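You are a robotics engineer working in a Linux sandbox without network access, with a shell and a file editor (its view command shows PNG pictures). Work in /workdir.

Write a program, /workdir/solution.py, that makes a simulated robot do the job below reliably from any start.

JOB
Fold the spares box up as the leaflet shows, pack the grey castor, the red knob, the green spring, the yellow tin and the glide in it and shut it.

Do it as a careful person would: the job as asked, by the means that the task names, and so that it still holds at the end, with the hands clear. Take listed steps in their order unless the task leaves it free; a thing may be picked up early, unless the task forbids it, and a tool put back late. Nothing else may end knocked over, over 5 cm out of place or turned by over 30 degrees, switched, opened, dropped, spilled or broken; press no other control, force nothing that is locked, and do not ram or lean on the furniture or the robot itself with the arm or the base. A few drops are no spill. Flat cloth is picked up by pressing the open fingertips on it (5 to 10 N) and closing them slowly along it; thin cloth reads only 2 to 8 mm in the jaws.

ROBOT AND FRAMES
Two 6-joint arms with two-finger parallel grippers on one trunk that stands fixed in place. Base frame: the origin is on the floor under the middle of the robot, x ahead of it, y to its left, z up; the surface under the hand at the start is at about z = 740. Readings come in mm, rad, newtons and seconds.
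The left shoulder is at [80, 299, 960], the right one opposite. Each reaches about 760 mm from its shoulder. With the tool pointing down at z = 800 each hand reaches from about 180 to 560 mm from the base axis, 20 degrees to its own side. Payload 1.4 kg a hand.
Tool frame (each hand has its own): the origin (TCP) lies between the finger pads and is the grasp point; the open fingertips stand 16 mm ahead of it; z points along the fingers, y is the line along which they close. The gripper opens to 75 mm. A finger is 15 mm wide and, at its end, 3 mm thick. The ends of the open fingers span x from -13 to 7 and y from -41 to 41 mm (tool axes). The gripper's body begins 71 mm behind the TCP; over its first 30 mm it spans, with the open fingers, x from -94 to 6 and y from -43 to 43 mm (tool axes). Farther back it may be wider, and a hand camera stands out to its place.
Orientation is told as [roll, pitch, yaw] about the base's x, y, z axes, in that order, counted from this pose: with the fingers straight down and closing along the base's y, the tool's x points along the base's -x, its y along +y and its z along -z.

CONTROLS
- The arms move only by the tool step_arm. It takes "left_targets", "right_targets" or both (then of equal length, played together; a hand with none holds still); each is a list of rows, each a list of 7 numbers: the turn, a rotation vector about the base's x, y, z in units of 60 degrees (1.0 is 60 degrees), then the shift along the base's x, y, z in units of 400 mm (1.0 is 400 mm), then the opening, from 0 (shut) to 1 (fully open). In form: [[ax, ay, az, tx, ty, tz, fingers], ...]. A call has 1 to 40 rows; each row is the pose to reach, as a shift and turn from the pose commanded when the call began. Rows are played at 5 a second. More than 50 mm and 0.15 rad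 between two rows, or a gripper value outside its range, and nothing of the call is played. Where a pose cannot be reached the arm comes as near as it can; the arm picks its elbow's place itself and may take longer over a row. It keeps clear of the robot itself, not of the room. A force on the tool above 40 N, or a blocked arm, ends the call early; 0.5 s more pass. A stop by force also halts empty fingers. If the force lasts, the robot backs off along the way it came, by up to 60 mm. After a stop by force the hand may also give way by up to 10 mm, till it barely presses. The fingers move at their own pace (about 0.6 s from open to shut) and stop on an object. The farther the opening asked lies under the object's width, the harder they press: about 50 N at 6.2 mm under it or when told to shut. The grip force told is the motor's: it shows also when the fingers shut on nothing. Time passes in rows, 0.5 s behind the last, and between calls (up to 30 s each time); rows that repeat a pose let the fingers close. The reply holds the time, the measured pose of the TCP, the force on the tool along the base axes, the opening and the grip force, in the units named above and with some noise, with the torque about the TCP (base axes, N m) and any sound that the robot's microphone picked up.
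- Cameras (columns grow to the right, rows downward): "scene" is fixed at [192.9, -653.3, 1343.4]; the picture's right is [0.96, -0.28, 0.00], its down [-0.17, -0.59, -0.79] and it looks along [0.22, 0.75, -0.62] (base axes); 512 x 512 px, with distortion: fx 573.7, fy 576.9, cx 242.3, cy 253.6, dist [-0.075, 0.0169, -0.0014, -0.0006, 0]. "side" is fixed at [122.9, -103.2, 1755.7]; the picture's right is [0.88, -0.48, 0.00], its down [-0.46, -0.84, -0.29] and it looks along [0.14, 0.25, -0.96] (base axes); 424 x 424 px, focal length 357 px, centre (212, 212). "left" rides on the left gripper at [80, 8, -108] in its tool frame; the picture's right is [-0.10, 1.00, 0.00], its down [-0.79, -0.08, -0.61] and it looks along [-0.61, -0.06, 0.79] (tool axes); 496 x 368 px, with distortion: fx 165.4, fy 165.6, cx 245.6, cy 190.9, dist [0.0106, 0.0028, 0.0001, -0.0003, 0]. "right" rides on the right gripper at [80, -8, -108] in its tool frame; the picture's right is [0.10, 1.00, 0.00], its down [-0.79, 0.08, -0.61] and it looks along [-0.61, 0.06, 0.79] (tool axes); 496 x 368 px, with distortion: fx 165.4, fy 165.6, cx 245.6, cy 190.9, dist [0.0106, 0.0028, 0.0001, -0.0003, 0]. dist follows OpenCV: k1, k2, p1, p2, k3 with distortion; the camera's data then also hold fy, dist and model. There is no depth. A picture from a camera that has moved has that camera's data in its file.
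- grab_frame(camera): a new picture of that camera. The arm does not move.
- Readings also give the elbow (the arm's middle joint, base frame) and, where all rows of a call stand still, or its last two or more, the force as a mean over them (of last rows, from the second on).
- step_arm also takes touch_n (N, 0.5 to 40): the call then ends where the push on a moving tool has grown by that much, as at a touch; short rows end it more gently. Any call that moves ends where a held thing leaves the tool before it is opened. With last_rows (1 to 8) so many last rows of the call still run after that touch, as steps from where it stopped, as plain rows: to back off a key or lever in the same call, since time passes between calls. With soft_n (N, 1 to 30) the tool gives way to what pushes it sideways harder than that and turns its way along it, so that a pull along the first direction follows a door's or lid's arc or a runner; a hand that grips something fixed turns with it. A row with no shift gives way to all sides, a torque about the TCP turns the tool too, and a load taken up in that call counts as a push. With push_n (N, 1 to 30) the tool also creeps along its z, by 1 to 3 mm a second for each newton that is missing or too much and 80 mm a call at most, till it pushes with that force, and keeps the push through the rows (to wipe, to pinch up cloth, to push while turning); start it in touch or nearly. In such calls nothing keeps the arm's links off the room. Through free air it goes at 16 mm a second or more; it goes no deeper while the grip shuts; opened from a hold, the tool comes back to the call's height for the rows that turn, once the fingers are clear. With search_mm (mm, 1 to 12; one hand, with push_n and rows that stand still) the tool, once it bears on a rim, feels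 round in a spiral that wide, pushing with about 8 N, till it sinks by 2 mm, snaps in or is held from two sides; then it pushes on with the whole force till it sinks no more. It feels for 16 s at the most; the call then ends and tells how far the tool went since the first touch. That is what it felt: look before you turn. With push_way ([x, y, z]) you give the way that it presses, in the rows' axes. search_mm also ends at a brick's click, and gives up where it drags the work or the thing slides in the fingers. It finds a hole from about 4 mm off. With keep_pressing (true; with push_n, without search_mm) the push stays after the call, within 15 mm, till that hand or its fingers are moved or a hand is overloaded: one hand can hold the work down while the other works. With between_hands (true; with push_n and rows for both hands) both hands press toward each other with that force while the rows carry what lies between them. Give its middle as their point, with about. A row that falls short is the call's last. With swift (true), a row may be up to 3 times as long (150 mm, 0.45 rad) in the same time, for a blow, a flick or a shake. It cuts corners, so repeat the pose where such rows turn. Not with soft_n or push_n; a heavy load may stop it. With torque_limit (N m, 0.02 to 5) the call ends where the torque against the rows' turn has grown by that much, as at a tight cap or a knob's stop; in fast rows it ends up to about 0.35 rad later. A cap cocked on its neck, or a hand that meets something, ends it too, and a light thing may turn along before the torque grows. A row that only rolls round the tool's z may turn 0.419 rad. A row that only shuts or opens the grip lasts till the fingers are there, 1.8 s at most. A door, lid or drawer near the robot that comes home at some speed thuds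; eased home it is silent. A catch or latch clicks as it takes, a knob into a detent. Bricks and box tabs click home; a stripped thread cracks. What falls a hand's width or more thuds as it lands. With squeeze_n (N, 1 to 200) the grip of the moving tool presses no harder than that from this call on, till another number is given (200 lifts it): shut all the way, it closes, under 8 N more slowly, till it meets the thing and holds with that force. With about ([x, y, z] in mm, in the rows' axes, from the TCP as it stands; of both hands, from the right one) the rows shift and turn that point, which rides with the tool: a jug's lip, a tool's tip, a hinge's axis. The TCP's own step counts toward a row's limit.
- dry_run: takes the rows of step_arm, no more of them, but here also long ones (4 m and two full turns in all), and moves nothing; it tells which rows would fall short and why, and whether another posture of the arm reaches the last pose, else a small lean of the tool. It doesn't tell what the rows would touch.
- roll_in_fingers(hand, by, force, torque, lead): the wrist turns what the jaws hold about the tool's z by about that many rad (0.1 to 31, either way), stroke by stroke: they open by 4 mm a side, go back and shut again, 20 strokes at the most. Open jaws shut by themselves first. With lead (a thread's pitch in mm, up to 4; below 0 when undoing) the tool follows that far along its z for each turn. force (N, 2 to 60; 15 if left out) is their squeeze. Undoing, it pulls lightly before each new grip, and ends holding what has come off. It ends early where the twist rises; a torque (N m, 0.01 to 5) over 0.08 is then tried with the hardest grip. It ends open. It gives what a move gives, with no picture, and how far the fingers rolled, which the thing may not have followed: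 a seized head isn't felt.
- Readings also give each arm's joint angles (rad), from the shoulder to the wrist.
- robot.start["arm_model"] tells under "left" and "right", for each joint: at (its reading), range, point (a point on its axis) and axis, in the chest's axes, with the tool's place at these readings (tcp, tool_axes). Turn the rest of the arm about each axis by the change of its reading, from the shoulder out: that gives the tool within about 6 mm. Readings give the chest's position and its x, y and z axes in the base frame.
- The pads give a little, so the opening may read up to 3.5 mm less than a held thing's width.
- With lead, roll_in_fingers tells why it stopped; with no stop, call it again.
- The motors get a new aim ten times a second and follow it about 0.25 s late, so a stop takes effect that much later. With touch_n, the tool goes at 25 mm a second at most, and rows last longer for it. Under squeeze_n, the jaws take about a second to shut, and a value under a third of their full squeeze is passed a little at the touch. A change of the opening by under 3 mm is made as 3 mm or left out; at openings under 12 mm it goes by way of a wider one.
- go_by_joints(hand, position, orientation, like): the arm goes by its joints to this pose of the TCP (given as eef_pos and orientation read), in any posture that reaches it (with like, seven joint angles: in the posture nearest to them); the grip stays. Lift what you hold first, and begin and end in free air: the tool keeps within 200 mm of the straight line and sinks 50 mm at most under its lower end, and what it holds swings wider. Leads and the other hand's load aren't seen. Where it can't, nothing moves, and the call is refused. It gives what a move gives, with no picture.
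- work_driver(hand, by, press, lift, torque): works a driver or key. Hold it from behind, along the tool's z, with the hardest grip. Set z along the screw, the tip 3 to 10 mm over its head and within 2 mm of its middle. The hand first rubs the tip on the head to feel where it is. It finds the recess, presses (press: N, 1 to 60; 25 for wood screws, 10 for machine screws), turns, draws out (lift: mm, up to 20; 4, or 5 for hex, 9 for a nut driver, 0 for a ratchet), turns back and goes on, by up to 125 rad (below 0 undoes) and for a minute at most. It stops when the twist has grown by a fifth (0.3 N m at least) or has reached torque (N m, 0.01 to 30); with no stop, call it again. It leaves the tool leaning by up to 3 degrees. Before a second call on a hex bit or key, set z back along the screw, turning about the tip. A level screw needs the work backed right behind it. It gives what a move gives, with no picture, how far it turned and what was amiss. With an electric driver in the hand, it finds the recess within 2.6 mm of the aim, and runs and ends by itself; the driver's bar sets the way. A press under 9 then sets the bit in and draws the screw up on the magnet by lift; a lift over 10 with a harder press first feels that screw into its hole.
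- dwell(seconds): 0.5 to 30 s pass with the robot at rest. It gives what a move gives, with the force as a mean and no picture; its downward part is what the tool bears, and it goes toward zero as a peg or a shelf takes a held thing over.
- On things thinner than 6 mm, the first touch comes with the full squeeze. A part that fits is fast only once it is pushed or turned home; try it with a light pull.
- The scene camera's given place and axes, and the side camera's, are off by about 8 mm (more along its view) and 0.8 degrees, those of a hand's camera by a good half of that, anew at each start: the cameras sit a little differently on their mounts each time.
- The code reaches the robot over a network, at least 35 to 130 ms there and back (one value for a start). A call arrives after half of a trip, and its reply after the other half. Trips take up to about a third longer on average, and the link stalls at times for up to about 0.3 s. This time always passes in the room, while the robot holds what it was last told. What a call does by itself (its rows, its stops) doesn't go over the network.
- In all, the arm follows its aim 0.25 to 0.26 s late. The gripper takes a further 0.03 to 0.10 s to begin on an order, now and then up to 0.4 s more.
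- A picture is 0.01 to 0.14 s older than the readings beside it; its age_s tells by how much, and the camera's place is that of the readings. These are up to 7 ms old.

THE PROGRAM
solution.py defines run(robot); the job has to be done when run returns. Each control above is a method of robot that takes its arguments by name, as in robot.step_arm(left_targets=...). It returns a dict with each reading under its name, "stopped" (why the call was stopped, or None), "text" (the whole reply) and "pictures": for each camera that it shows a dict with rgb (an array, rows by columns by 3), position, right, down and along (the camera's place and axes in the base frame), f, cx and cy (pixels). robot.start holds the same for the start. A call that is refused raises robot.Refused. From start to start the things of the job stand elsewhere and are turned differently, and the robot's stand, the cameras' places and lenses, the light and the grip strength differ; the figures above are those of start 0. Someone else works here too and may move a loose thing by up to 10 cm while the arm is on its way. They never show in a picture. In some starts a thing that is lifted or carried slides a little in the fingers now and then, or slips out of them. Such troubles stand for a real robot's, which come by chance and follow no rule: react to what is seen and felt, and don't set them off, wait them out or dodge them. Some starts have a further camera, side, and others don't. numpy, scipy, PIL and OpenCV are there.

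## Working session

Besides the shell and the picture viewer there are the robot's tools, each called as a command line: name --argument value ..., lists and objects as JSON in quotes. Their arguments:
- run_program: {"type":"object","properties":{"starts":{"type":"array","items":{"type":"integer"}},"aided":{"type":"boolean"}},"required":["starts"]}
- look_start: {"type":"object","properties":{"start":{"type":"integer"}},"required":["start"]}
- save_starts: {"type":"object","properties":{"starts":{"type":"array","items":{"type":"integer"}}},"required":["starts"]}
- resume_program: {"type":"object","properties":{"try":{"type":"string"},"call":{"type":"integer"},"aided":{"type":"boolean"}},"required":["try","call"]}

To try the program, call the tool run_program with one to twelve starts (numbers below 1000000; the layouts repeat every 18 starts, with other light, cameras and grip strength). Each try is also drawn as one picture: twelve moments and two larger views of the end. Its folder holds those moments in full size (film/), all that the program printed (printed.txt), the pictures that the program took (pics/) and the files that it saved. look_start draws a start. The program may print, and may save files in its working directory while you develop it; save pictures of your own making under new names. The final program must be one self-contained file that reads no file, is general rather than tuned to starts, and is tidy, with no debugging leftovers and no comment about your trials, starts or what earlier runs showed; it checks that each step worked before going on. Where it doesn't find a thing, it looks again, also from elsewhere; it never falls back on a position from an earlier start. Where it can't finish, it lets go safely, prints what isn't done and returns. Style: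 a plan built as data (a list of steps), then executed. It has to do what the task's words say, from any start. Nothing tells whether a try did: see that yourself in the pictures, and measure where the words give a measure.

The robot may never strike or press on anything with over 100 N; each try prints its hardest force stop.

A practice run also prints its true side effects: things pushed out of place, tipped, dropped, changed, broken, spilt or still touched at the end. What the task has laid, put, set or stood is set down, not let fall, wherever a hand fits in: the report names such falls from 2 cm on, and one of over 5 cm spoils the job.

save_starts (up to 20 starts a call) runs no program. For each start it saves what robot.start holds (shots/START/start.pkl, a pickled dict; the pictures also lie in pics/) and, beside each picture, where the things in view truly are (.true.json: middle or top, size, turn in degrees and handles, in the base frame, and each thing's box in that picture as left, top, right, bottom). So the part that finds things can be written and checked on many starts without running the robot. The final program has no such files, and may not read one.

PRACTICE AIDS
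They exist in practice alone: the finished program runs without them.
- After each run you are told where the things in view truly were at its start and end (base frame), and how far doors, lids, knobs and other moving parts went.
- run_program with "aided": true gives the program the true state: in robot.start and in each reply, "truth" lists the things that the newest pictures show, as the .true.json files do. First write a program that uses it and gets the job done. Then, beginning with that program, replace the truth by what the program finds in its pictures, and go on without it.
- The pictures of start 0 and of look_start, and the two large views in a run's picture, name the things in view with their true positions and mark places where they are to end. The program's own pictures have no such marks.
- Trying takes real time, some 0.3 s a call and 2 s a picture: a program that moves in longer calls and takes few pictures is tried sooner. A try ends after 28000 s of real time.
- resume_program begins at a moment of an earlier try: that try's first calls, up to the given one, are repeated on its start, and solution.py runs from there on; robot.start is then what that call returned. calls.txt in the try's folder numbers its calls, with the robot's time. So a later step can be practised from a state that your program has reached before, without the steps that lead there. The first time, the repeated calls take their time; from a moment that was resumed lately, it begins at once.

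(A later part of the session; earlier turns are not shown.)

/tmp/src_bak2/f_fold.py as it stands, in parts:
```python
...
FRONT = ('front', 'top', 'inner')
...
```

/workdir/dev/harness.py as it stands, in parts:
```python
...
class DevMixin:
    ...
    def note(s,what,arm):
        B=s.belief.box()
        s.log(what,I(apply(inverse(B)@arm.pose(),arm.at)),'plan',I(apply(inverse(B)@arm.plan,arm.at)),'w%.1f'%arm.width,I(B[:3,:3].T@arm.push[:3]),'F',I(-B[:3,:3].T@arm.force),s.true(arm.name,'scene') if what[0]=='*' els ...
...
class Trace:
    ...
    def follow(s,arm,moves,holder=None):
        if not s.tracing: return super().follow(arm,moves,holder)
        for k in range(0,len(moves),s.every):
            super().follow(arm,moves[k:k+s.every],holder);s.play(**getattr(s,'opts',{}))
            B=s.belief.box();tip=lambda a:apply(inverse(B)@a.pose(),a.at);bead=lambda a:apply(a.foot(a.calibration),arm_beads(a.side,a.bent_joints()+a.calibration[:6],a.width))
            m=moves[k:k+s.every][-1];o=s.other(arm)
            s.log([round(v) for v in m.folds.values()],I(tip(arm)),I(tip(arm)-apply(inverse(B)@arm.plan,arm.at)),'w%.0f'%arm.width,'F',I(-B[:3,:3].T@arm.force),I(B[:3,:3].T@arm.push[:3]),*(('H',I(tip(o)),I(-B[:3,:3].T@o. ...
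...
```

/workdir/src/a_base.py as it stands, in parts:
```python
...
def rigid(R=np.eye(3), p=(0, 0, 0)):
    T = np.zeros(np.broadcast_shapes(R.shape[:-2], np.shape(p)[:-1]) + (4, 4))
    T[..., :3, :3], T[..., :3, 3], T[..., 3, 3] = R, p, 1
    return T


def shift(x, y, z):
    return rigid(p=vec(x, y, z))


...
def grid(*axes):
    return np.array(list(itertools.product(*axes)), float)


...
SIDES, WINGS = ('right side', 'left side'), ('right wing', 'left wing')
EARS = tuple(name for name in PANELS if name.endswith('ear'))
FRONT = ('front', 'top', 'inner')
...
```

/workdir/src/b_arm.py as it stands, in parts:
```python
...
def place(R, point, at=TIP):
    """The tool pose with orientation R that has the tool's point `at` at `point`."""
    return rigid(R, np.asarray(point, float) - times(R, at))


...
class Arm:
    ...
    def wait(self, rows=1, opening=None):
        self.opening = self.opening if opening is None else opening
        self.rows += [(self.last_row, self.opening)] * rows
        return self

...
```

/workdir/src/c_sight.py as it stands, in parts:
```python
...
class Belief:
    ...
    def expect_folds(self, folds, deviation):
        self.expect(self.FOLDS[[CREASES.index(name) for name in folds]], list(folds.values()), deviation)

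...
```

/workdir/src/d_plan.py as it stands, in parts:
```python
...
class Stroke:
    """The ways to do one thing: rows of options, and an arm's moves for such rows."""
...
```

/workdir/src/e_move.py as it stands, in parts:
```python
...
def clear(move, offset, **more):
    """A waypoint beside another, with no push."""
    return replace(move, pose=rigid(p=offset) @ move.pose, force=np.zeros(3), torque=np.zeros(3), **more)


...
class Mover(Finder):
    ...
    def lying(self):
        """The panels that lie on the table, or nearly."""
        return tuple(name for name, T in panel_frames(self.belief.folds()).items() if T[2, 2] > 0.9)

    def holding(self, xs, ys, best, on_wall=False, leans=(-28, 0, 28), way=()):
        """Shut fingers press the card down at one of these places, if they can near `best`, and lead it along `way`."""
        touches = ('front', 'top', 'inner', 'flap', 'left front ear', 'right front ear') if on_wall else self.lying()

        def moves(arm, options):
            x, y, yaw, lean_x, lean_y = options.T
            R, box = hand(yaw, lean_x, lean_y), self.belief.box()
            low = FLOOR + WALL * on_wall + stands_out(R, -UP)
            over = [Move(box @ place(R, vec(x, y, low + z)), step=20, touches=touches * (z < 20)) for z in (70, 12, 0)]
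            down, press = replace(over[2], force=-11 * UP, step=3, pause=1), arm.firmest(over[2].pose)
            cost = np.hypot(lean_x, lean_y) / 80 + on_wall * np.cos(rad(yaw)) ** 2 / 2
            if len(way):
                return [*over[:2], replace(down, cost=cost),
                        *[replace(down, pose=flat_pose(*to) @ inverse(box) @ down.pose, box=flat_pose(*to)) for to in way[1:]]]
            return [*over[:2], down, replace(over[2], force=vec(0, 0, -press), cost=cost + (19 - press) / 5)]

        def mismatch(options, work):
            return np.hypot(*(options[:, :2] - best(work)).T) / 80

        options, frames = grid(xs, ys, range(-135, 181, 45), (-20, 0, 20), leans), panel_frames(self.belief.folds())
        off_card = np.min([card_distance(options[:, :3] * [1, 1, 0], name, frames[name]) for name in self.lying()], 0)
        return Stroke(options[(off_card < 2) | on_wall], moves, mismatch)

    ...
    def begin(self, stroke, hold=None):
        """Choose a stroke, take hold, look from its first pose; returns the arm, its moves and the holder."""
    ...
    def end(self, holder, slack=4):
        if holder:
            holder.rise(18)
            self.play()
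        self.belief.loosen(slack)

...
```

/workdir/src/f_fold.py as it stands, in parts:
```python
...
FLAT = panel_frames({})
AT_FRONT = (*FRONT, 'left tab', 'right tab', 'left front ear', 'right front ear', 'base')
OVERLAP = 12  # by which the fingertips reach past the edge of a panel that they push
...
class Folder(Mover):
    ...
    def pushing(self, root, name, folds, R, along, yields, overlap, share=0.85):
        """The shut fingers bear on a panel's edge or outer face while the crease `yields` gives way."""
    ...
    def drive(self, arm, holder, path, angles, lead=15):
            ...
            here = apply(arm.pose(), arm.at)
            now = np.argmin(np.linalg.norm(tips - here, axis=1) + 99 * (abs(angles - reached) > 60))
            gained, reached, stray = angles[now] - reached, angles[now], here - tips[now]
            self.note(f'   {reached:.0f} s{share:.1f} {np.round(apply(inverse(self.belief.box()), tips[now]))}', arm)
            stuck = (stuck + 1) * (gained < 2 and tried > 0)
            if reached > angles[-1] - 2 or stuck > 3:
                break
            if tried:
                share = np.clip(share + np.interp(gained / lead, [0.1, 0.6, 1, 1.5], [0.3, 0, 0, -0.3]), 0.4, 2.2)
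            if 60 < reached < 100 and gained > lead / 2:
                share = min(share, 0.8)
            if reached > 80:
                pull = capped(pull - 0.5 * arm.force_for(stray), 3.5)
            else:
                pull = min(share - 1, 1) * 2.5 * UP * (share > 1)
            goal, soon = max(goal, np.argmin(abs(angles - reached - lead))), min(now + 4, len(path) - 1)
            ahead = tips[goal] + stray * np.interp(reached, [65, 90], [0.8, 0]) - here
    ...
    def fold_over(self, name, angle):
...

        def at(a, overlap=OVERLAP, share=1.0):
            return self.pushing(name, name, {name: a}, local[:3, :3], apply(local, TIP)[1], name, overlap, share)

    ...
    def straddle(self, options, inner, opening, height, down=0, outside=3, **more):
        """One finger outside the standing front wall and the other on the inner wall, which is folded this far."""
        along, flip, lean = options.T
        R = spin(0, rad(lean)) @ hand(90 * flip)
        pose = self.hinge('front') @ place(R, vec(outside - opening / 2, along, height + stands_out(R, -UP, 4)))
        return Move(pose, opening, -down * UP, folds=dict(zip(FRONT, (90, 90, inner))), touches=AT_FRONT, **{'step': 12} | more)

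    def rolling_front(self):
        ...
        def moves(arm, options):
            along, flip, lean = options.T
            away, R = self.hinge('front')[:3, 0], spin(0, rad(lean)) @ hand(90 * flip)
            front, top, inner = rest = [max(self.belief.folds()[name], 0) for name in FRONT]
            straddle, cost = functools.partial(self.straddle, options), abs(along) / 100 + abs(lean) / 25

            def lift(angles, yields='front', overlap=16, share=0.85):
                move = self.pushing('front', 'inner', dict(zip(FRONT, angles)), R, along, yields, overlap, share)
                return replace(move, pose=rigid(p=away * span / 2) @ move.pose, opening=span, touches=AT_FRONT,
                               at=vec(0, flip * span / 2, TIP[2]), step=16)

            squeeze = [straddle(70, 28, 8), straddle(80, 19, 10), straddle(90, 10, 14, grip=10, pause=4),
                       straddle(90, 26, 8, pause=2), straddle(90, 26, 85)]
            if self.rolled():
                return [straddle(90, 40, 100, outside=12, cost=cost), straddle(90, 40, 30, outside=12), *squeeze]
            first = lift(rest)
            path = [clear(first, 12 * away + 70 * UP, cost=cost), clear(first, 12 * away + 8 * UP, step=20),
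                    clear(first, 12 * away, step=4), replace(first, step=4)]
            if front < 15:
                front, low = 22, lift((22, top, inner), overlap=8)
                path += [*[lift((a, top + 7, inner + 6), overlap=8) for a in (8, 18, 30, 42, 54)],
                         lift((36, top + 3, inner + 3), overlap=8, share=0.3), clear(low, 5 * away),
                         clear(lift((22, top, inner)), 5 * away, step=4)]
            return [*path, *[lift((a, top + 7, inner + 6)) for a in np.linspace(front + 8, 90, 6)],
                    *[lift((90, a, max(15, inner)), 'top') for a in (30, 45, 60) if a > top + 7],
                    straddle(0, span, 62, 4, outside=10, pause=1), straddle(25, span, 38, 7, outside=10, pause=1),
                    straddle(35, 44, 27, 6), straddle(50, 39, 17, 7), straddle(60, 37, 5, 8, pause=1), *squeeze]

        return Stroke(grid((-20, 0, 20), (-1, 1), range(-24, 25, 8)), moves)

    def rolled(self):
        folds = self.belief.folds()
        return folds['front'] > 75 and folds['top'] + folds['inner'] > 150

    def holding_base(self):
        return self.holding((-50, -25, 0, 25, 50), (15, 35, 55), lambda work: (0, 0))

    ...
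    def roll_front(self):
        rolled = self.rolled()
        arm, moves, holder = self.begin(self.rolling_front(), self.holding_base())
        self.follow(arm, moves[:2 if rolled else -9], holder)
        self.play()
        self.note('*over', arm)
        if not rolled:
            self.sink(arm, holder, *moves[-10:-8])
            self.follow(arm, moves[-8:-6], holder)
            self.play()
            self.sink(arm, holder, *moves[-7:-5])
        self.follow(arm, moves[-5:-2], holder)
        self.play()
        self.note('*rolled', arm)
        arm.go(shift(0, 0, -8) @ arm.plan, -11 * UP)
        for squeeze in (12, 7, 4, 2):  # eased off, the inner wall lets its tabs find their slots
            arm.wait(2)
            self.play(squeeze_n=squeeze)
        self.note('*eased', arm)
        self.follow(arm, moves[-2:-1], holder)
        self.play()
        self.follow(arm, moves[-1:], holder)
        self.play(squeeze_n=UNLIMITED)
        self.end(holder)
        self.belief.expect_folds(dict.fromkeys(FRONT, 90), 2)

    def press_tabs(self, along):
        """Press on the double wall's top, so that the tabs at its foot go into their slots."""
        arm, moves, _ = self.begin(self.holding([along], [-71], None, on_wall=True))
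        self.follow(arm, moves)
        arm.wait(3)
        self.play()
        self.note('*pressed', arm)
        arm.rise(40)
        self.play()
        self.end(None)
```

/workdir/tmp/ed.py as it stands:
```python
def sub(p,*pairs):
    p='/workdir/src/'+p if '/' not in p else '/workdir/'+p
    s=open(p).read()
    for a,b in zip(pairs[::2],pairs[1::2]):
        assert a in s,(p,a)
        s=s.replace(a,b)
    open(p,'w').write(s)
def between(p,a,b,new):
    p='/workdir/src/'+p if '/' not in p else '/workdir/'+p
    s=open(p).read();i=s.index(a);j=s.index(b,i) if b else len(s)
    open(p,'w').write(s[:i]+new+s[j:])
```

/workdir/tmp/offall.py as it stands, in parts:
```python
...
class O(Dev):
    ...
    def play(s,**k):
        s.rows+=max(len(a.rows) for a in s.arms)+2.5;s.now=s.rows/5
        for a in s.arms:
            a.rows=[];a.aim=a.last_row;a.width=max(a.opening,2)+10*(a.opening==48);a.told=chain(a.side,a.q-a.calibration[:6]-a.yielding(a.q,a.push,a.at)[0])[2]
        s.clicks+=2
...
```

View /workdir/tmp/m.jpg

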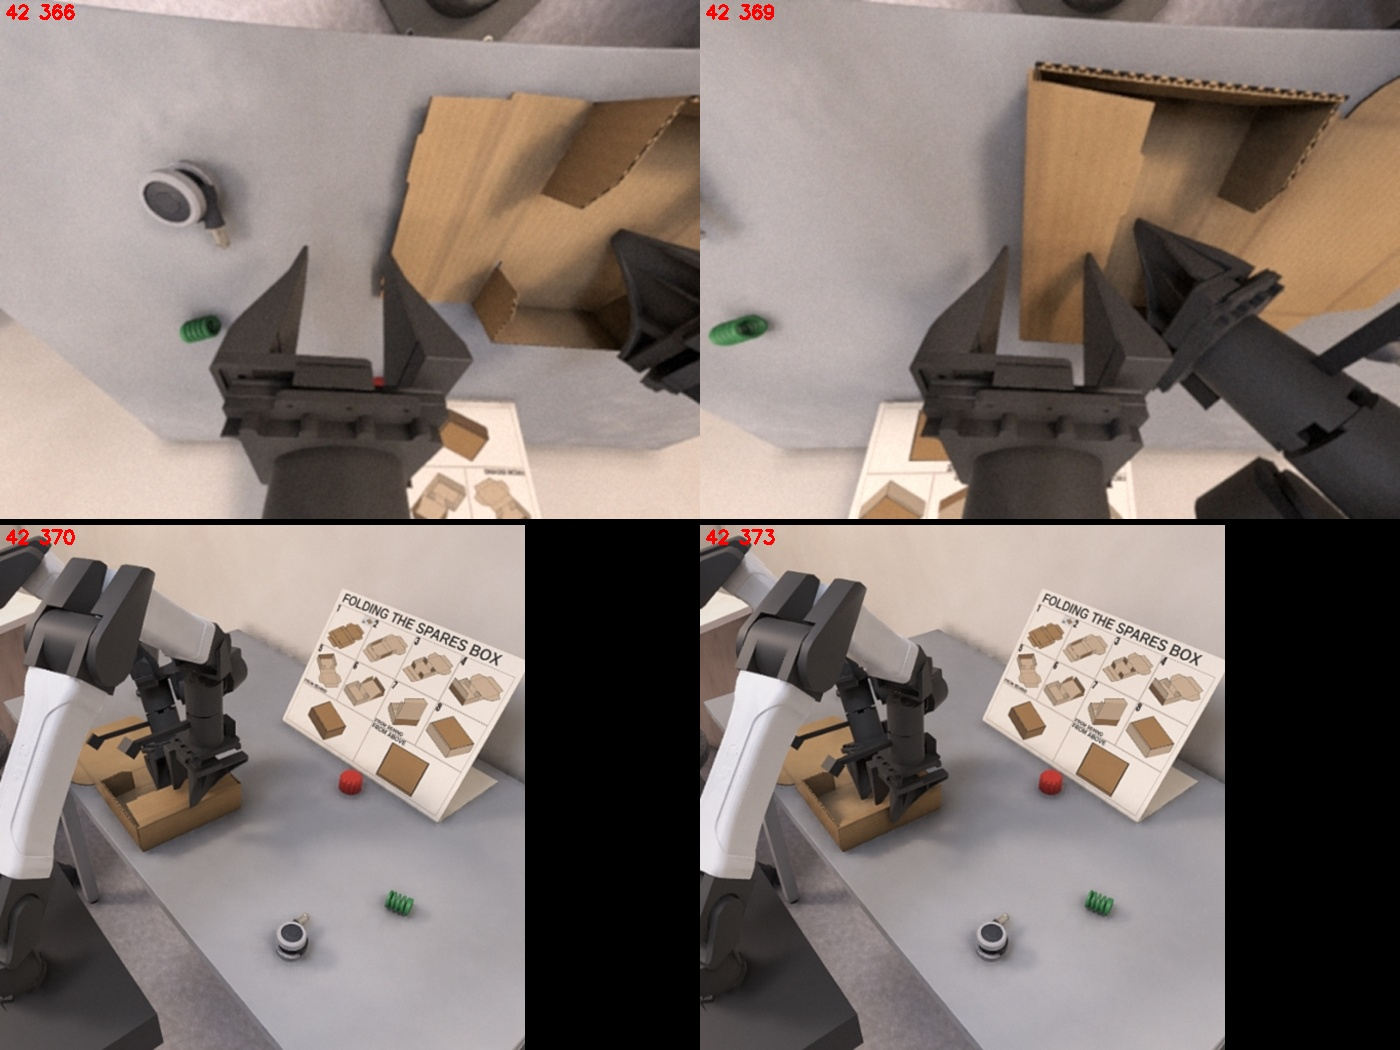

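```bash
cd /workdir; for r in runs/067*; do echo $r; awk '/===== 4/,/===== 5/' $r/log.txt | grep -E "\*rolled|\*eased|\*pressed|click|TROUBLE" | sed -E 's/plan \[[^]]*\]//; s/ -?[0-9]+ -?[0-9]+ -?[0-9]+\.0//; s/[LR](be|fe|side)=[0-9]+ ?//g' | cut -c1-130 | head -14; done
```

```text
runs/067_start36
310 ===== 4 raise the front and roll the inner wall in till its tabs click t=694 real=1192
330 *rolled [ -4 -75   6]  w8.5 [0 0 0] F [-1 -2  4] front=90 inner=109 top=71
336 *eased [ -3 -75   4]  w9.2 [  0   0 -11] F [  2   0 -10] front=90 inner=102 top=78
343 !! None ['heard: click, click']
345 *pressed [ -2 -71  57]  w0.0 [  0   0 -19] F [  0  -3 -22] front=90 inner=89 top=90
runs/067_start37
311 ===== 4 raise the front and roll the inner wall in till its tabs click t=690 real=1179
331 *rolled [ -8 -75   8]  w8.5 [0 0 0] F [-3 -2  5] tilt 1 back=1 front=90 inner=110 top=70
337 *eased [ -7 -76   5]  w9.3 [  0   0 -11] F [  3   0 -13] front=90 inner=104 top=76
344 !! None ['heard: click, click']
346 *pressed [ -9 -74  58]  w0.0 [  0   0 -19] F [  1  -1 -25] front=90 inner=90 top=90
runs/067_start38
286 ===== 4 raise the front and roll the inner wall in till its tabs click t=636 real=1114
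306 *rolled [ -5 -76   6]  w8.4 [0 0 0] F [-2 -2  5] front=90 inner=110 top=70
312 *eased [ -5 -75   5]  w9.2 [  0   0 -11] F [ -1  -1 -12] front=90 inner=102 top=78
319 !! None ['heard: click, click']
321 *pressed [ -4 -72  59]  w0.0 [  0   0 -19] F [  1  -1 -23] front=90 inner=88 top=91
runs/067_start39
265 ===== 4 raise the front and roll the inner wall in till its tabs click t=606 real=1042
285 *rolled [-25 -76   6]  w8.5 [0 0 0] F [-4 -2  6] front=90 inner=111 top=69
291 *eased [-25 -75   7]  w8.5 [  0   0 -11] F [ -1   0 -12] front=90 inner=111 top=69
300 *pressed [ -4 -72  60]  w0.0 [  0   0 -19] F [  0  -1 -24] front=52 inner=73 top=48
306 *pressed [-53 -72  60]  w0.0 [  0   0 -19] F [  0   0 -23] front=52 inner=72 top=50
313 *pressed [ 45 -68  60]  w0.0 [  0   0 -19] F [  2   2 -25] front=52 inner=73 top=48
339 TROUBLE the fingers do not get down beside the front wall ['build_front:83', 'roll_front:289', 'sink:280']
375 *rolled [ -4 -77  15]  w0.0 [0 0 0] F [2 0 1] front=15 inner=95 top=81
381 *eased [ -4 -78   9]  w0.0 [  0   0 -11] F [  2   1 -14] front=4 inner=96 top=88
390 *pressed [-26 -80  12]  w0.0 [  0   0 -19] F [-3 -2 -5] front=8 inner=99 top=85
396 *pressed [-79 -83  15]  w0.0 [  0   0 -19] F [ 0  0 -2] front=16 inner=64 top=54
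400 TROUBLE the box is not where it was ['build_front:85', 'press_tabs:310', 'begin:90', 'look:137']
433 *rolled [ -4 -73  17]  w0.0 [0 0 0] F [-2 -2  0] front=11 inner=95 top=79
439 *eased [ -4 -74   9]  w0.0 [  0   0 -11] F [  0   0 -13] inner=98 top=86
runs/067_start41
306 ===== 4 raise the front and roll the inner wall in till its tabs click t=658 real=1139
326 *rolled [ -6 -75   5]  w8.3 [0 0 0] F [-4 -2  6] front=90 inner=110 top=70
332 *eased [ -5 -75   5]  w9.2 [  0   0 -11] F [ -2  -1 -12] front=90 inner=105 top=76
339 !! None ['heard: click, click']
341 *pressed [ -4 -71  58]  w0.0 [  0   0 -19] F [  0  -1 -23] front=90 inner=89 top=90
runs/067_start42
360 ===== 4 raise the front and roll the inner wall in till its tabs click t=800 real=1324
380 *rolled [ -5 -75   7]  w8.4 [0 0 0] F [-5 -3  6] front=90 inner=110 top=70
386 *eased [ -4 -75   6]  w9.1 [  0   0 -11] F [ -2  -2 -13] front=90 inner=103 top=78
393 !! None ['heard: click, click']
395 *pressed [ -4 -72  59]  w0.0 [  0   0 -19] F [ -1  -2 -22] front=90 inner=89 top=90
runs/067_start43
303 ===== 4 raise the front and roll the inner wall in till its tabs click t=645 real=1091
323 *rolled [ -1 -76   6]  w8.8 [0 0 0] F [-2 -1  4] front=90 inner=110 top=70
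329 *eased [ -1 -75   6]  w8.8 [  0   0 -11] F [  2   1 -13] front=90 inner=110 top=70
338 *pressed [ -1 -71  59]  w0.0 [  0   0 -19] F [  0  -2 -25] front=90 inner=108 top=70
344 *pressed [-51 -71  60]  w0.0 [  0   0 -19] F [  0  -1 -24] front=90 inner=108 top=70
350 *pressed [ 52 -71  60]  w0.0 [  0   0 -19] F [  2   0 -25] front=90 inner=107 top=70
370 *rolled [  2 -73  12]  w8.2 [0 0 0] F [-3 -3  1] front=90 inner=112 top=68
372 !! None ['heard: click, click']
376 *eased [  2 -73   5]  w9.2 [  0   0 -11] F [ -1   0 -14] front=90 inner=99 top=81
385 *pressed [ -1 -70  58]  w0.0 [  0   0 -19] F [ -1  -1 -24] front=90 inner=89 top=90
runs/067_start45
335 ===== 4 raise the front and roll the inner wall in till its tabs click t=747 real=1261
357 *rolled [ -4 -77   5]  w8.3 [0 0 0] F [-5 -4  4] front=90 inner=110 top=70
363 *eased [ -4 -76   4]  w9.1 [  0   0 -11] F [  2   1 -12] front=90 inner=102 top=78
370 !! None ['heard: click, click']
372 *pressed [ -2 -73  58]  w0.0 [  0   0 -19] F [  4   2 -24] front=90 inner=89 top=90
runs/067_start46
265 ===== 4 raise the front and roll the inner wall in till its tabs click t=608 real=1062
285 *rolled [ -5 -75   6]  w8.5 [0 0 0] F [-5 -2  6] front=90 inner=111 top=69
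291 *eased [ -4 -75   5]  w8.5 [  0   0 -11] F [  0  -1 -12] front=90 inner=111 top=69
300 *pressed [ -3 -71  58]  w0.0 [  0   0 -19] F [  0  -2 -22] front=52 inner=71 top=50
306 *pressed [-53 -71  59]  w0.0 [  0   0 -19] F [  0   0 -22] front=52 inner=71 top=50
312 *pressed [ 47 -71  58]  w0.0 [  0   0 -19] F [  2   0 -22] front=51 inner=70 top=51
338 TROUBLE the fingers do not get down beside the front wall ['build_front:83', 'roll_front:289', 'sink:280']
370 TROUBLE the fingers do not get down beside the front wall ['build_front:83', 'roll_front:289', 'sink:280']
406 *rolled [ -5 -78  14]  w0.0 [0 0 0] F [-3 -2  1] front=15 inner=96 top=82
412 *eased [ -4 -78   8]  w0.0 [  0   0 -11] F [  2   0 -14] front=9 inner=97 top=86
421 *pressed [-32 -79  14]  w0.0 [  0   0 -19] F [ 0  0 -4] front=15 inner=98 top=84
427 *pressed [-54 -73  47]  w0.0 [  0   0 -19] F [  0   0 -16] front=16 inner=96 top=80
433 *pressed [ 18 -77   8]  w0.0 [  0   0 -19] F [ 0  0 -5] front=15 inner=94 top=79
460 *rolled [ -4 -74  15]  w0.0 [0 0 0] F [-4 -2  1] front=16 inner=64 top=54
runs/067_start49
291 ===== 4 raise the front and roll the inner wall in till its tabs click t=623 real=1106
311 *rolled [ 17 -76   6]  w8.5 [0 0 0] F [-3 -3  5] front=90 inner=110 top=70
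317 *eased [ 17 -75   5]  w9.2 [  0   0 -11] F [  1   0 -12] front=90 inner=104 top=77
324 !! None ['heard: click, click']
326 *pressed [ -3 -71  59]  w0.0 [  0   0 -19] F [ -1  -1 -22] front=90 inner=89 top=90
runs/067_start50
282 ===== 4 raise the front and roll the inner wall in till its tabs click t=626 real=1066
302 *rolled [  5 -76   9]  w8.4 [0 0 0] F [ 4 -3  4] tilt 1 back=2 front=90 inner=110 top=70
308 *eased [  4 -76   4]  w9.1 [  0   0 -11] F [  1  -1 -12] front=90 inner=104 top=76
315 !! None ['heard: click, click']
317 *pressed [  2 -70  57]  w0.0 [  0   0 -19] F [ -1  -1 -23] front=90 inner=89 top=90
runs/067_start52
302 ===== 4 raise the front and roll the inner wall in till its tabs click t=664 real=1124
348 *rolled [ 10 -75   5]  w8.5 [0 0 0] F [-5 -2  4] front=90 inner=111 top=69
354 *eased [  9 -75   6]  w8.5 [  0   0 -11] F [ -2  -2 -14] front=90 inner=111 top=69
363 *pressed [  0 -75  61]  w0.0 [  0   0 -19] F [  1   0 -26] front=90 inner=107 top=70
369 *pressed [-52 -75  60]  w0.0 [  0   0 -19] F [  0  -1 -26] front=90 inner=107 top=71
376 *pressed [ 49 -73  61]  w0.0 [  0   0 -19] F [  2   4 -26] front=90 inner=107 top=71
396 *rolled [  2 -75  15]  w8.2 [0 0 0] F [-7 -4  0] front=90 inner=111 top=69
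398 !! None ['heard: click, click']
402 *eased [  1 -75   5]  w9.3 [  0   0 -11] F [ -3  -1 -13] front=90 inner=99 top=81
411 *pressed [ -2 -73  59]  w0.0 [  0   0 -19] F [  0  -1 -23] front=90 inner=90 top=89
```

```bash
cd /workdir; for r in 38 50; do echo $r; awk '/===== 13/,/END/' runs/067_start$r/log.txt | sed -E 's/[LR](be|fe|side)=[0-9]+ ?//g; s/(front|inner|top)=[0-9]+ ?//g; s/w0.0 //' | cut -c1-175 | head -48; done
```

```text
38
660 ===== 13 shut the lid t=1435 real=2363
660 room 1 404,-18,-6:1.0 0s
660 choose swinging_lid 0.95 left [  0. -30. -30.   0.] [  0. -71. -90. -20.  32.] 0.2s
660 route right None 0.3s
663   fit True [663] 0.95 d [-0.   0.1 -0. ]
664 hold [ -6 -74  60] plan [  0 -71  61] [  0   0 -11] F [  2   3 -11] 
667   fit True [667] 0.90 d [-0.6 -1.8  0.1]
668 choose tucking 0.16 right [ 0.  0.  0. 27.] None 0.1s
671 #steer [50] [-4 23 97] plan [ 0 29 97] [ 0 -2 -3] F [-1 -1 -2] 397 -19 -6.0 back=90 Lwing=91 lid=55 flap=72 Rwing=90 
671 steer [57, 60] [   0 -116   88] plan [   0 -115   89] [0 0 0] F [-3 -1  1] 
673 #steer [57] [-4 19 91] plan [ 0 24 91] [ 0 -1 -2] F [-4  1 -2] 397 -19 -6.0 back=90 Lwing=91 lid=61 flap=72 Rwing=90 
673 steer [57, 60] [  -1 -115   87] plan [   0 -115   89] [0 0 0] F [-3 -1  1] 
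675 #steer [57] [-3 20 90] plan [ 0 24 91] [ 0 -1 -1] F [ 3 -1 -2] 397 -19 -6.0 back=90 Lwing=91 lid=61 flap=72 Rwing=90 
675 steer [57, 60] [  -1 -115   87] plan [   0 -115   89] [0 0 0] F [-3 -1  1] 
677 #steer [57] [-3 20 90] plan [ 0 24 91] [ 0  0 -1] F [ 4 -1 -2] 397 -19 -6.0 back=90 Lwing=91 lid=61 flap=72 
677 steer [57, 60] [ -2 -84  90] plan [  0 -87  89] [0 1 0] F [ 3  2 -1] 
679 #steer [57] [-3 21 90] plan [ 0 24 91] [0 0 0] F [ 3 -1 -2] 397 -19 -6.0 back=90 Lwing=91 lid=61 flap=72 
679 steer [57, 70] [  1 -82  84] plan [  0 -83  83] [0 0 0] F [ 0  0 -2] 
681 #steer [57] [-3 21 90] plan [ 0 24 91] [0 0 0] F [ 4  0 -2] 397 -19 -6.0 back=90 Lwing=91 lid=61 flap=74 
681 steer [57, 79] [ -1 -78  78] plan [  0 -78  77] [0 2 0] F [ 0  2 -1] 
683 #steer [57] [-3 20 91] plan [ 0 24 91] [0 0 0] F [ 0 -1 -3] 397 -19 -6.0 back=90 Lwing=91 lid=60 flap=88 
683 steer [57, 88] [ -1 -69  72] plan [  0 -73  72] [0 4 0] F [-1  2  1] 
685 #steer [57] [-3 20 91] plan [ 0 24 91] [0 0 0] F [ 0 -1 -3] 397 -19 -6.0 back=90 Lwing=91 lid=60 flap=100 
685 steer [57, 98] [ -1 -61  68] plan [  0 -66  69] [0 5 0] F [-2  2  1] 
687 #steer [57] [-3 20 91] plan [ 0 24 91] [0 0 0] F [ 1 -1 -2] 397 -19 -6.0 back=90 Lwing=91 lid=60 flap=101 
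687 steer [57, 98] [ -1 -60  68] plan [  0 -66  69] [0 3 0] F [ 0  1 -1] 
689 #steer [63] [-4 19 91] plan [ 0 20 85] [ 0 -1 -1] F [ 3 -3 -4] 397 -19 -6.0 back=90 Lwing=91 lid=60 flap=100 
689 steer [57, 98] [  0 -61  68] plan [  0 -66  69] [0 2 0] F [3 1 1] 
691 #steer [69] [-4 18 88] plan [ 0 18 80] [ 0 -1 -3] F [ 5 -5 -8] 397 -19 -6.0 back=90 Lwing=91 lid=63 flap=92 
691 steer [57, 98] [  0 -68  63] plan [  0 -66  69] [0 1 0] F [-1  1  1] 
693 #steer [75] [-4 16 84] plan [ 0 16 74] [ 0 -2 -5] F [  2  -5 -12] 398 -19 -6.0 back=90 Lwing=91 lid=68 flap=77 
693 steer [57, 98] [ -1 -78  57] plan [  0 -66  69] [ 0 -1  0] F [4 5 2] 
695 #steer [81] [-4 14 81] plan [ 0 14 69] [ 0 -1 -8] F [  2  -6 -14] 398 -19 -6.0 back=90 Lwing=91 lid=70 flap=72 
695 steer [57, 98] [ -1 -83  52] plan [  0 -66  69] [0 0 0] F [-2  3  3] 
697 #steer [86] [-4 14 81] plan [ 0 13 64] [  0  -1 -11] F [  3  -7 -20] 398 -19 -6.0 back=90 Lwing=91 lid=71 flap=70 
697 steer [57, 98] [ -1 -85  51] plan [  0 -66  69] [0 2 0] F [0 5 4] 
700 #steer [90] [-4 10 64] plan [ 0 13 60] [  0   0 -10] F [  2  -3 -14] 397 -20 -6.0 back=90 Lwing=91 lid=87 flap=17 
702 #steer [92] [-3 10 65] plan [ 0 12 58] [  0   0 -13] F [  1  -1 -16] 397 -20 -6.0 back=90 Lwing=91 lid=88 flap=14 
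704 #steer [92] [-4 10 65] plan [ 0 12 58] [  0   0 -14] F [  0  -3 -17] 397 -20 -6.0 back=90 Lwing=91 lid=88 flap=11 
706   view left 138 [-160  -80  136] -45 0.9s
709   view right 105 [-80 -80 136] -45 0.9s
711   fit True [708, 711] 0.73 d [-1.1  0.6  0. ]
711 B 402 -19 -5.9 Lwing=92 Rwing=92 back=36 flap=35 
713 T 394 -19 -6.0 back=20 
713 room 1 402,-19,-6:1.1 0s
713 choose swinging_lid 1.06 left [  0.   0. -42.   0.] [  0. -71. -90.   0.  32.] 0.2s
715   fit True [715] 0.89 d [-0.1  0.7 -0. ]
716 hold [ -9 -74  59] plan [  0 -71  61] [  0   0 -11] F [  0   4 -14] 
50
611 ===== 13 shut the lid t=1299 real=2155
611 room 1 401,23,-180:0.8 0s
611 choose swinging_lid 0.77 right [  0.  30. -42.   0.] [  0. -71. -90.   0.  32.] 0.3s
613   fit True [613] 0.97 d [ 0.  -0.1  0. ]
614 hold [  5 -71  61] plan [  0 -71  61] [  0   0 -11] F [ -3   3 -14] 
617   fit True [617] 0.93 d [-0.   2.1  0.2]
618 choose tucking 0.16 left [   0. -135.    0.   27.] None 0.1s
621 #steer [50] [ 4 25 97] plan [ 0 29 97] [ 0 -2 -3] F [-6 -4 -4] 404 24 -180.0 back=90 Lwing=90 lid=54 flap=56 Rwing=91 
621 steer [57, 56] [   2 -118   89] plan [   0 -119   93] [0 0 0] F [-2  1  1] 
623 #steer [57] [ 4 22 92] plan [ 0 24 92] [ 0 -2 -2] F [-4 -2 -2] 404 24 -180.0 back=90 Lwing=90 lid=58 flap=56 Rwing=91 
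623 steer [57, 56] [   2 -119   89] plan [   0 -119   93] [0 0 0] F [-2 -1  0] 
625 #steer [57] [ 4 22 92] plan [ 0 24 92] [ 0 -1 -2] F [-3 -3 -3] 404 24 -180.0 back=90 Lwing=90 lid=58 flap=56 Rwing=91 
625 steer [57, 56] [   2 -119   89] plan [   0 -119   93] [0 0 0] F [-2 -1  0] 
627 #steer [57] [ 4 22 92] plan [ 0 24 92] [ 0 -1 -2] F [-1 -1 -3] 404 24 -180.0 back=90 Lwing=90 lid=59 flap=56 Rwing=91 
627 steer [57, 56] [  0 -90  91] plan [  0 -91  93] [0 0 0] F [-3  1  0] 
629 #steer [57] [ 4 22 92] plan [ 0 24 92] [ 0 -1 -2] F [-1 -1 -4] 404 24 -180.0 back=90 Lwing=90 lid=59 flap=64 Rwing=91 
629 steer [57, 66] [  0 -83  85] plan [  0 -87  85] [0 4 0] F [-2  3 -1] 
631 #steer [57] [ 4 22 92] plan [ 0 24 92] [ 0 -1 -2] F [-3 -2 -4] 404 24 -180.0 back=90 Lwing=90 lid=58 flap=77 Rwing=91 
631 steer [57, 77] [  0 -76  78] plan [  0 -82  79] [0 5 0] F [-2  3 -1] 
633 #steer [57] [ 4 22 93] plan [ 0 24 92] [ 0 -2 -2] F [-1 -3 -5] 404 24 -180.0 back=90 Lwing=90 lid=58 flap=88 Rwing=91 
633 steer [57, 87] [  0 -70  73] plan [  0 -76  73] [0 6 0] F [-1  3 -2] 
635 #steer [57] [ 4 22 93] plan [ 0 24 92] [ 0 -2 -3] F [-1 -2 -5] 404 24 -180.0 back=90 Lwing=90 lid=58 flap=98 Rwing=91 
635 steer [57, 98] [  0 -63  68] plan [  0 -69  69] [0 5 0] F [-6  4 -2] 
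637 #steer [57] [ 4 22 93] plan [ 0 24 92] [ 0 -2 -3] F [ 1 -2 -4] 404 24 -180.0 back=90 Lwing=90 lid=59 flap=98 Rwing=91 
637 steer [57, 98] [  0 -63  68] plan [  0 -69  69] [0 4 0] F [-2  1 -2] 
639 #steer [63] [ 4 20 89] plan [ 0 21 87] [ 0 -3 -5] F [-4 -5 -8] 404 24 -180.0 back=90 lid=62 flap=90 Rwing=91 
639 steer [57, 98] [  0 -70  63] plan [  0 -69  69] [0 2 0] F [0 2 0] 
641 #steer [69] [ 4 19 86] plan [ 0 18 82] [ 0 -2 -6] F [ -7  -6 -11] 404 24 -180.0 back=90 lid=64 flap=88 Rwing=91 
641 steer [57, 98] [  0 -74  58] plan [  0 -69  69] [0 2 0] F [-1  3  1] 
643 #steer [75] [ 3 16 85] plan [ 0 16 76] [ 0 -2 -8] F [ -4  -9 -12] 404 26 -180.0 back=90 lid=66 flap=82 Rwing=91 
643 steer [57, 98] [  0 -79  57] plan [  0 -69  69] [0 1 0] F [4 3 2] 
645 #steer [81] [ 4 14 81] plan [ 0 14 71] [  0  -2 -10] F [  0  -7 -14] 404 26 -180.0 back=90 lid=71 flap=65 Rwing=91 
645 steer [57, 98] [  0 -90  50] plan [  0 -69  69] [ 0 -1  0] F [0 4 2] 
647 #steer [86] [ 4 13 79] plan [ 0 13 66] [  0  -1 -12] F [ -1  -8 -16] 405 26 -180.0 back=90 lid=73 flap=65 Rwing=91 
647 steer [57, 98] [  0 -91  45] plan [  0 -69  69] [0 3 0] F [-1  8  4] 
650 #steer [90] [ 3 11 64] plan [ 0 13 62] [  0   0 -10] F [ -3  -4 -11] 405 26 -180.0 back=90 lid=88 flap=6 Rwing=91 
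652 #steer [92] [ 3 10 64] plan [ 0 12 60] [  0   0 -13] F [  2  -4 -15] 405 26 -180.0 back=90 lid=88 flap=6 Rwing=91 
654 #steer [92] [ 4 10 64] plan [ 0 12 60] [  0   0 -13] F [ -1  -2 -16] 405 26 -180.0 back=90 lid=88 flap=6 Rwing=91 
656   view right 170 [160 -80 136] -135 1.2s
659   view left 108 [   0 -160  206] 180 0.7s
661   fit True [658, 661] 0.60 d [-7.8  9.9 -0.3]
661 B 394 34 -180.3 Lwing=92 Rwing=91 back=49 flap=35 lid=10 
663 T 394 28 180.0 flap=26 Rwing=90 
663 room 1 394,34,-180:0.8 0s
663 choose swinging_lid 0.78 right [  0.  30. -42.   0.] [  0. -71. -90.   0.  32.] 0.2s
665   fit True [665] 0.84 d [ 0.1 -9.  -0.3]
666 hold [  5 -71  61] plan [  0 -71  61] [  0   0 -11] F [ -1   4 -15] 
669   fit True [669] 0.48 d [-0.7  1.7  0.2]
```

```bash
cd /workdir/tmp; cat ed.py; cat > e1.py <<'EOF'
from ed import *
# A
sub('e_move', '''    def holding(self, xs, ys, best, on_wall=False, leans=(-28, 0, 28), way=()):''',
 '''    def holding(self, xs, ys, best, on_wall=False, leans=(-28, 0, 28), way=(), folds={}):''',
 '''        touches = ('front', 'top', 'inner', 'flap', 'left front ear', 'right front ear') if on_wall else self.lying()''',
 '''        touches = (*FRONT, *FRONT_EARS, 'lid', 'flap') if on_wall else self.lying()''',
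 '''step=20, touches=touches * (z < 20)) for z in (70, 12, 0)]''',
 '''step=20, folds=folds, touches=touches * (z < 20))
                    for z in (70, 12, 0)]''')
sub('a_base', '''EARS = tuple(name for name in PANELS if name.endswith('ear'))''',
 '''FRONT_EARS, BACK_EARS = ('right front ear', 'left front ear'), ('right back ear', 'left back ear')
EARS = BACK_EARS + FRONT_EARS''')
sub('f_fold', '''AT_FRONT = (*FRONT, 'left tab', 'right tab', 'left front ear', 'right front ear', 'base')''',
 '''AT_FRONT = (*FRONT, *FRONT_EARS, 'left tab', 'right tab', 'base')''',
 '''        return self.holding((-50, -25, 0, 25, 50), (15, 35, 55), lambda work: (0, 0))''',
 '''        """A hold on the base that stays well clear of the back ears, which a touch would leave standing out."""
        return self.holding((-50, -25, 0, 25, 50), (35, 55), lambda work: (0, 0), folds=dict.fromkeys(BACK_EARS, 108))''')
# C
sub('f_fold', '''[0.1, 0.6, 1, 1.5], [0.3, 0, 0, -0.3]), 0.4, 2.2)''', '''[0.1, 0.6, 1, 1.5, 2.5], [0.3, 0, 0, -0.3, -0.55]), 0.4, 2.2)''',
 '''        def at(a, overlap=OVERLAP, share=1.0):
''', '''        def at(a, overlap=OVERLAP + 4 * (rest > 40), share=1.0):
            share *= np.interp(a, [50, 100, 130, 145], [1, 0.55, 0.55, 1 if name in SIDES else 0.55])
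''')
# B
between('f_fold', '''            squeeze = [straddle(70, 28, 8)''', '''        return Stroke(grid((-20, 0, 20), (-1, 1), range(-24, 25, 8)), moves)''', '''            def unhook(angle):
                move = self.pushing('front', 'front', {'front': angle}, R, along, 'front', 14)
                return replace(move, pose=rigid(p=-away * OPEN / 2) @ move.pose, opening=OPEN, touches=AT_FRONT,
                               at=vec(0, -flip * OPEN / 2, TIP[2]))

            squeeze = [straddle(70, 28, 8), straddle(80, 19, 10), straddle(90, 10, 14, grip=10, pause=4),
                       straddle(90, 26, 8, pause=2), straddle(90, 26, 85)]
            if self.rolled():
                return [straddle(90, 40, 100, outside=12, cost=cost), straddle(90, 40, 30, outside=12), *squeeze]
            roll = [straddle(25, span, 38, 7, outside=10, pause=1), straddle(35, 44, 27, 6), straddle(50, 39, 17, 7),
                    straddle(60, 37, 5, 8, pause=1), *squeeze]
            if front > 35 and inner > 48:  # the inner wall lies hooked over the ears
                return [clear(unhook(front), 12 * away + 70 * UP, cost=cost), clear(unhook(front), 12 * away),
                        *map(unhook, np.linspace(front, 90, 4)), straddle(25, OPEN, 42), *roll]
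            first = lift(rest)
            path = [clear(first, 12 * away + 70 * UP, cost=cost), clear(first, 12 * away + 8 * UP, step=20),
                    clear(first, 12 * away, step=4), replace(first, step=4)]
            if front < 15:
                front, low = 22, lift((22, top, inner), overlap=8)
                path += [*[lift((a, top + 7, inner + 6), overlap=8) for a in (8, 18, 30, 42, 54)],
                         lift((36, top + 3, inner + 3), overlap=8, share=0.3), clear(low, 5 * away),
                         clear(lift((22, top, inner)), 5 * away, step=4)]
            return [*path, *[lift((a, top + 7, inner + 6)) for a in np.linspace(front + 8, 90, 6)],
                    *[lift((90, a, max(15, inner)), 'top') for a in (30, 45, 60) if a > top + 7],
                    straddle(0, span, 62, 4, outside=10, pause=1), *roll]

''')
between('f_fold', '''        self.follow(arm, moves[-5:-2], holder)''', '''    def press_tabs''', '''        self.follow(arm, moves[-5:-3], holder)
        for height in (0, 7, 7, 10):
            if caught := self.squeeze_front(arm, replace(moves[-3], pose=shift(0, 0, height) @ moves[-3].pose)):
                break
            self.follow(arm, [replace(moves[-4], pause=2), clear(moves[-4], 18 * UP, pause=2)])
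        self.follow(arm, moves[-2:-1], holder)
        self.play()
        self.follow(arm, moves[-1:], holder)
        self.play(squeeze_n=UNLIMITED)
        self.end(holder)
        self.belief.expect_folds(dict.fromkeys(FRONT, 90), 2)
        return caught

    def squeeze_front(self, arm, move):
        """Squeeze the double wall, pull it down and ease off; it widens if its tabs have found their slots."""
        self.play()
        self.follow(arm, [move])
        self.play(squeeze_n=UNLIMITED)
        self.note('*rolled', arm)
        tight = arm.width
        arm.go(shift(0, 0, -8) @ arm.plan, -11 * UP)
        for squeeze in (12, 7, 4, 2):
            arm.wait(2)
            self.play(squeeze_n=squeeze)
        self.note('*eased', arm)
        return self.clicks > 0 or 0.35 < arm.width - tight < 3

''')
between('f_fold', '''    def press_tabs''', '''        self.follow(arm, moves)
        arm.wait(3)''', '''    def press_top(self, x, y):
        """Press on the box from above at this place."""
        arm, moves, _ = self.begin(self.holding([x], [y], None, on_wall=True))
''')
EOF
python3 e1.py; grep -n "def roll_front" -A32 ../src/f_fold.py
```

```text
def sub(p,*pairs):
    p='/workdir/src/'+p if '/' not in p else '/workdir/'+p
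    s=open(p).read()
    for a,b in zip(pairs[::2],pairs[1::2]):
        assert a in s,(p,a)
        s=s.replace(a,b)
    open(p,'w').write(s)
def between(p,a,b,new):
    p='/workdir/src/'+p if '/' not in p else '/workdir/'+p
    s=open(p).read();i=s.index(a);j=s.index(b,i) if b else len(s)
    open(p,'w').write(s[:i]+new+s[j:])
282:    def roll_front(self):
283-        rolled = self.rolled()
284-        arm, moves, holder = self.begin(self.rolling_front(), self.holding_base())
285-        self.follow(arm, moves[:2 if rolled else -9], holder)
286-        self.play()
287-        self.note('*over', arm)
288-        if not rolled:
289-            self.sink(arm, holder, *moves[-10:-8])
290-            self.follow(arm, moves[-8:-6], holder)
291-            self.play()
292-            self.sink(arm, holder, *moves[-7:-5])
293-        self.follow(arm, moves[-5:-2], holder)
294-        self.play()
295-        self.note('*rolled', arm)
296-        arm.go(shift(0, 0, -8) @ arm.plan, -11 * UP)
297-        for squeeze in (12, 7, 4, 2):  # eased off, the inner wall lets its tabs find their slots
298-            arm.wait(2)
299-            self.play(squeeze_n=squeeze)
300-        self.note('*eased', arm)
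301-        self.follow(arm, moves[-2:-1], holder)
302-        self.play()
303-        self.follow(arm, moves[-1:], holder)
304-        self.play(squeeze_n=UNLIMITED)
305-        self.end(holder)
306-        self.belief.expect_folds(dict.fromkeys(FRONT, 90), 2)
307-
308-    def press_tabs(self, along):
309-        """Press on the double wall's top, so that the tabs at its foot go into their slots."""
310-        arm, moves, _ = self.begin(self.holding([along], [-71], None, on_wall=True))
311-        self.follow(arm, moves)
312-        arm.wait(3)
313-        self.play()
314-        self.note('*pressed', arm)Traceback (most recent call last):
  File "/workdir/tmp/e1.py", line 3, in <module>
    sub('e_move', '''    def holding(self, xs, ys, best, on_wall=False, leans=(-28, 0, 28), way=()):''',
    ~~~^^^^^^^^^^^^^^^^^^^^^^^^^^^^^^^^^^^^^^^^^^^^^^^^^^^^^^^^^^^^^^^^^^^^^^^^^^^^^^^^^^^^^^^^^^^^^^^^^
     '''    def holding(self, xs, ys, best, on_wall=False, leans=(-28, 0, 28), way=(), folds={}):''',
     ^^^^^^^^^^^^^^^^^^^^^^^^^^^^^^^^^^^^^^^^^^^^^^^^^^^^^^^^^^^^^^^^^^^^^^^^^^^^^^^^^^^^^^^^^^^^^^^^
    ...<3 lines>...
     '''step=20, folds=folds, touches=touches * (z < 20))
     ^^^^^^^^^^^^^^^^^^^^^^^^^^^^^^^^^^^^^^^^^^^^^^^^^^^^
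                        for z in (70, 12, 0)]''')
                        ^^^^^^^^^^^^^^^^^^^^^^^^^
  File "/workdir/tmp/ed.py", line 3, in sub
    s=open(p).read()
      ~~~~^^^
FileNotFoundError: [Errno 2] No such file or directory: '/workdir/src/e_move'
```

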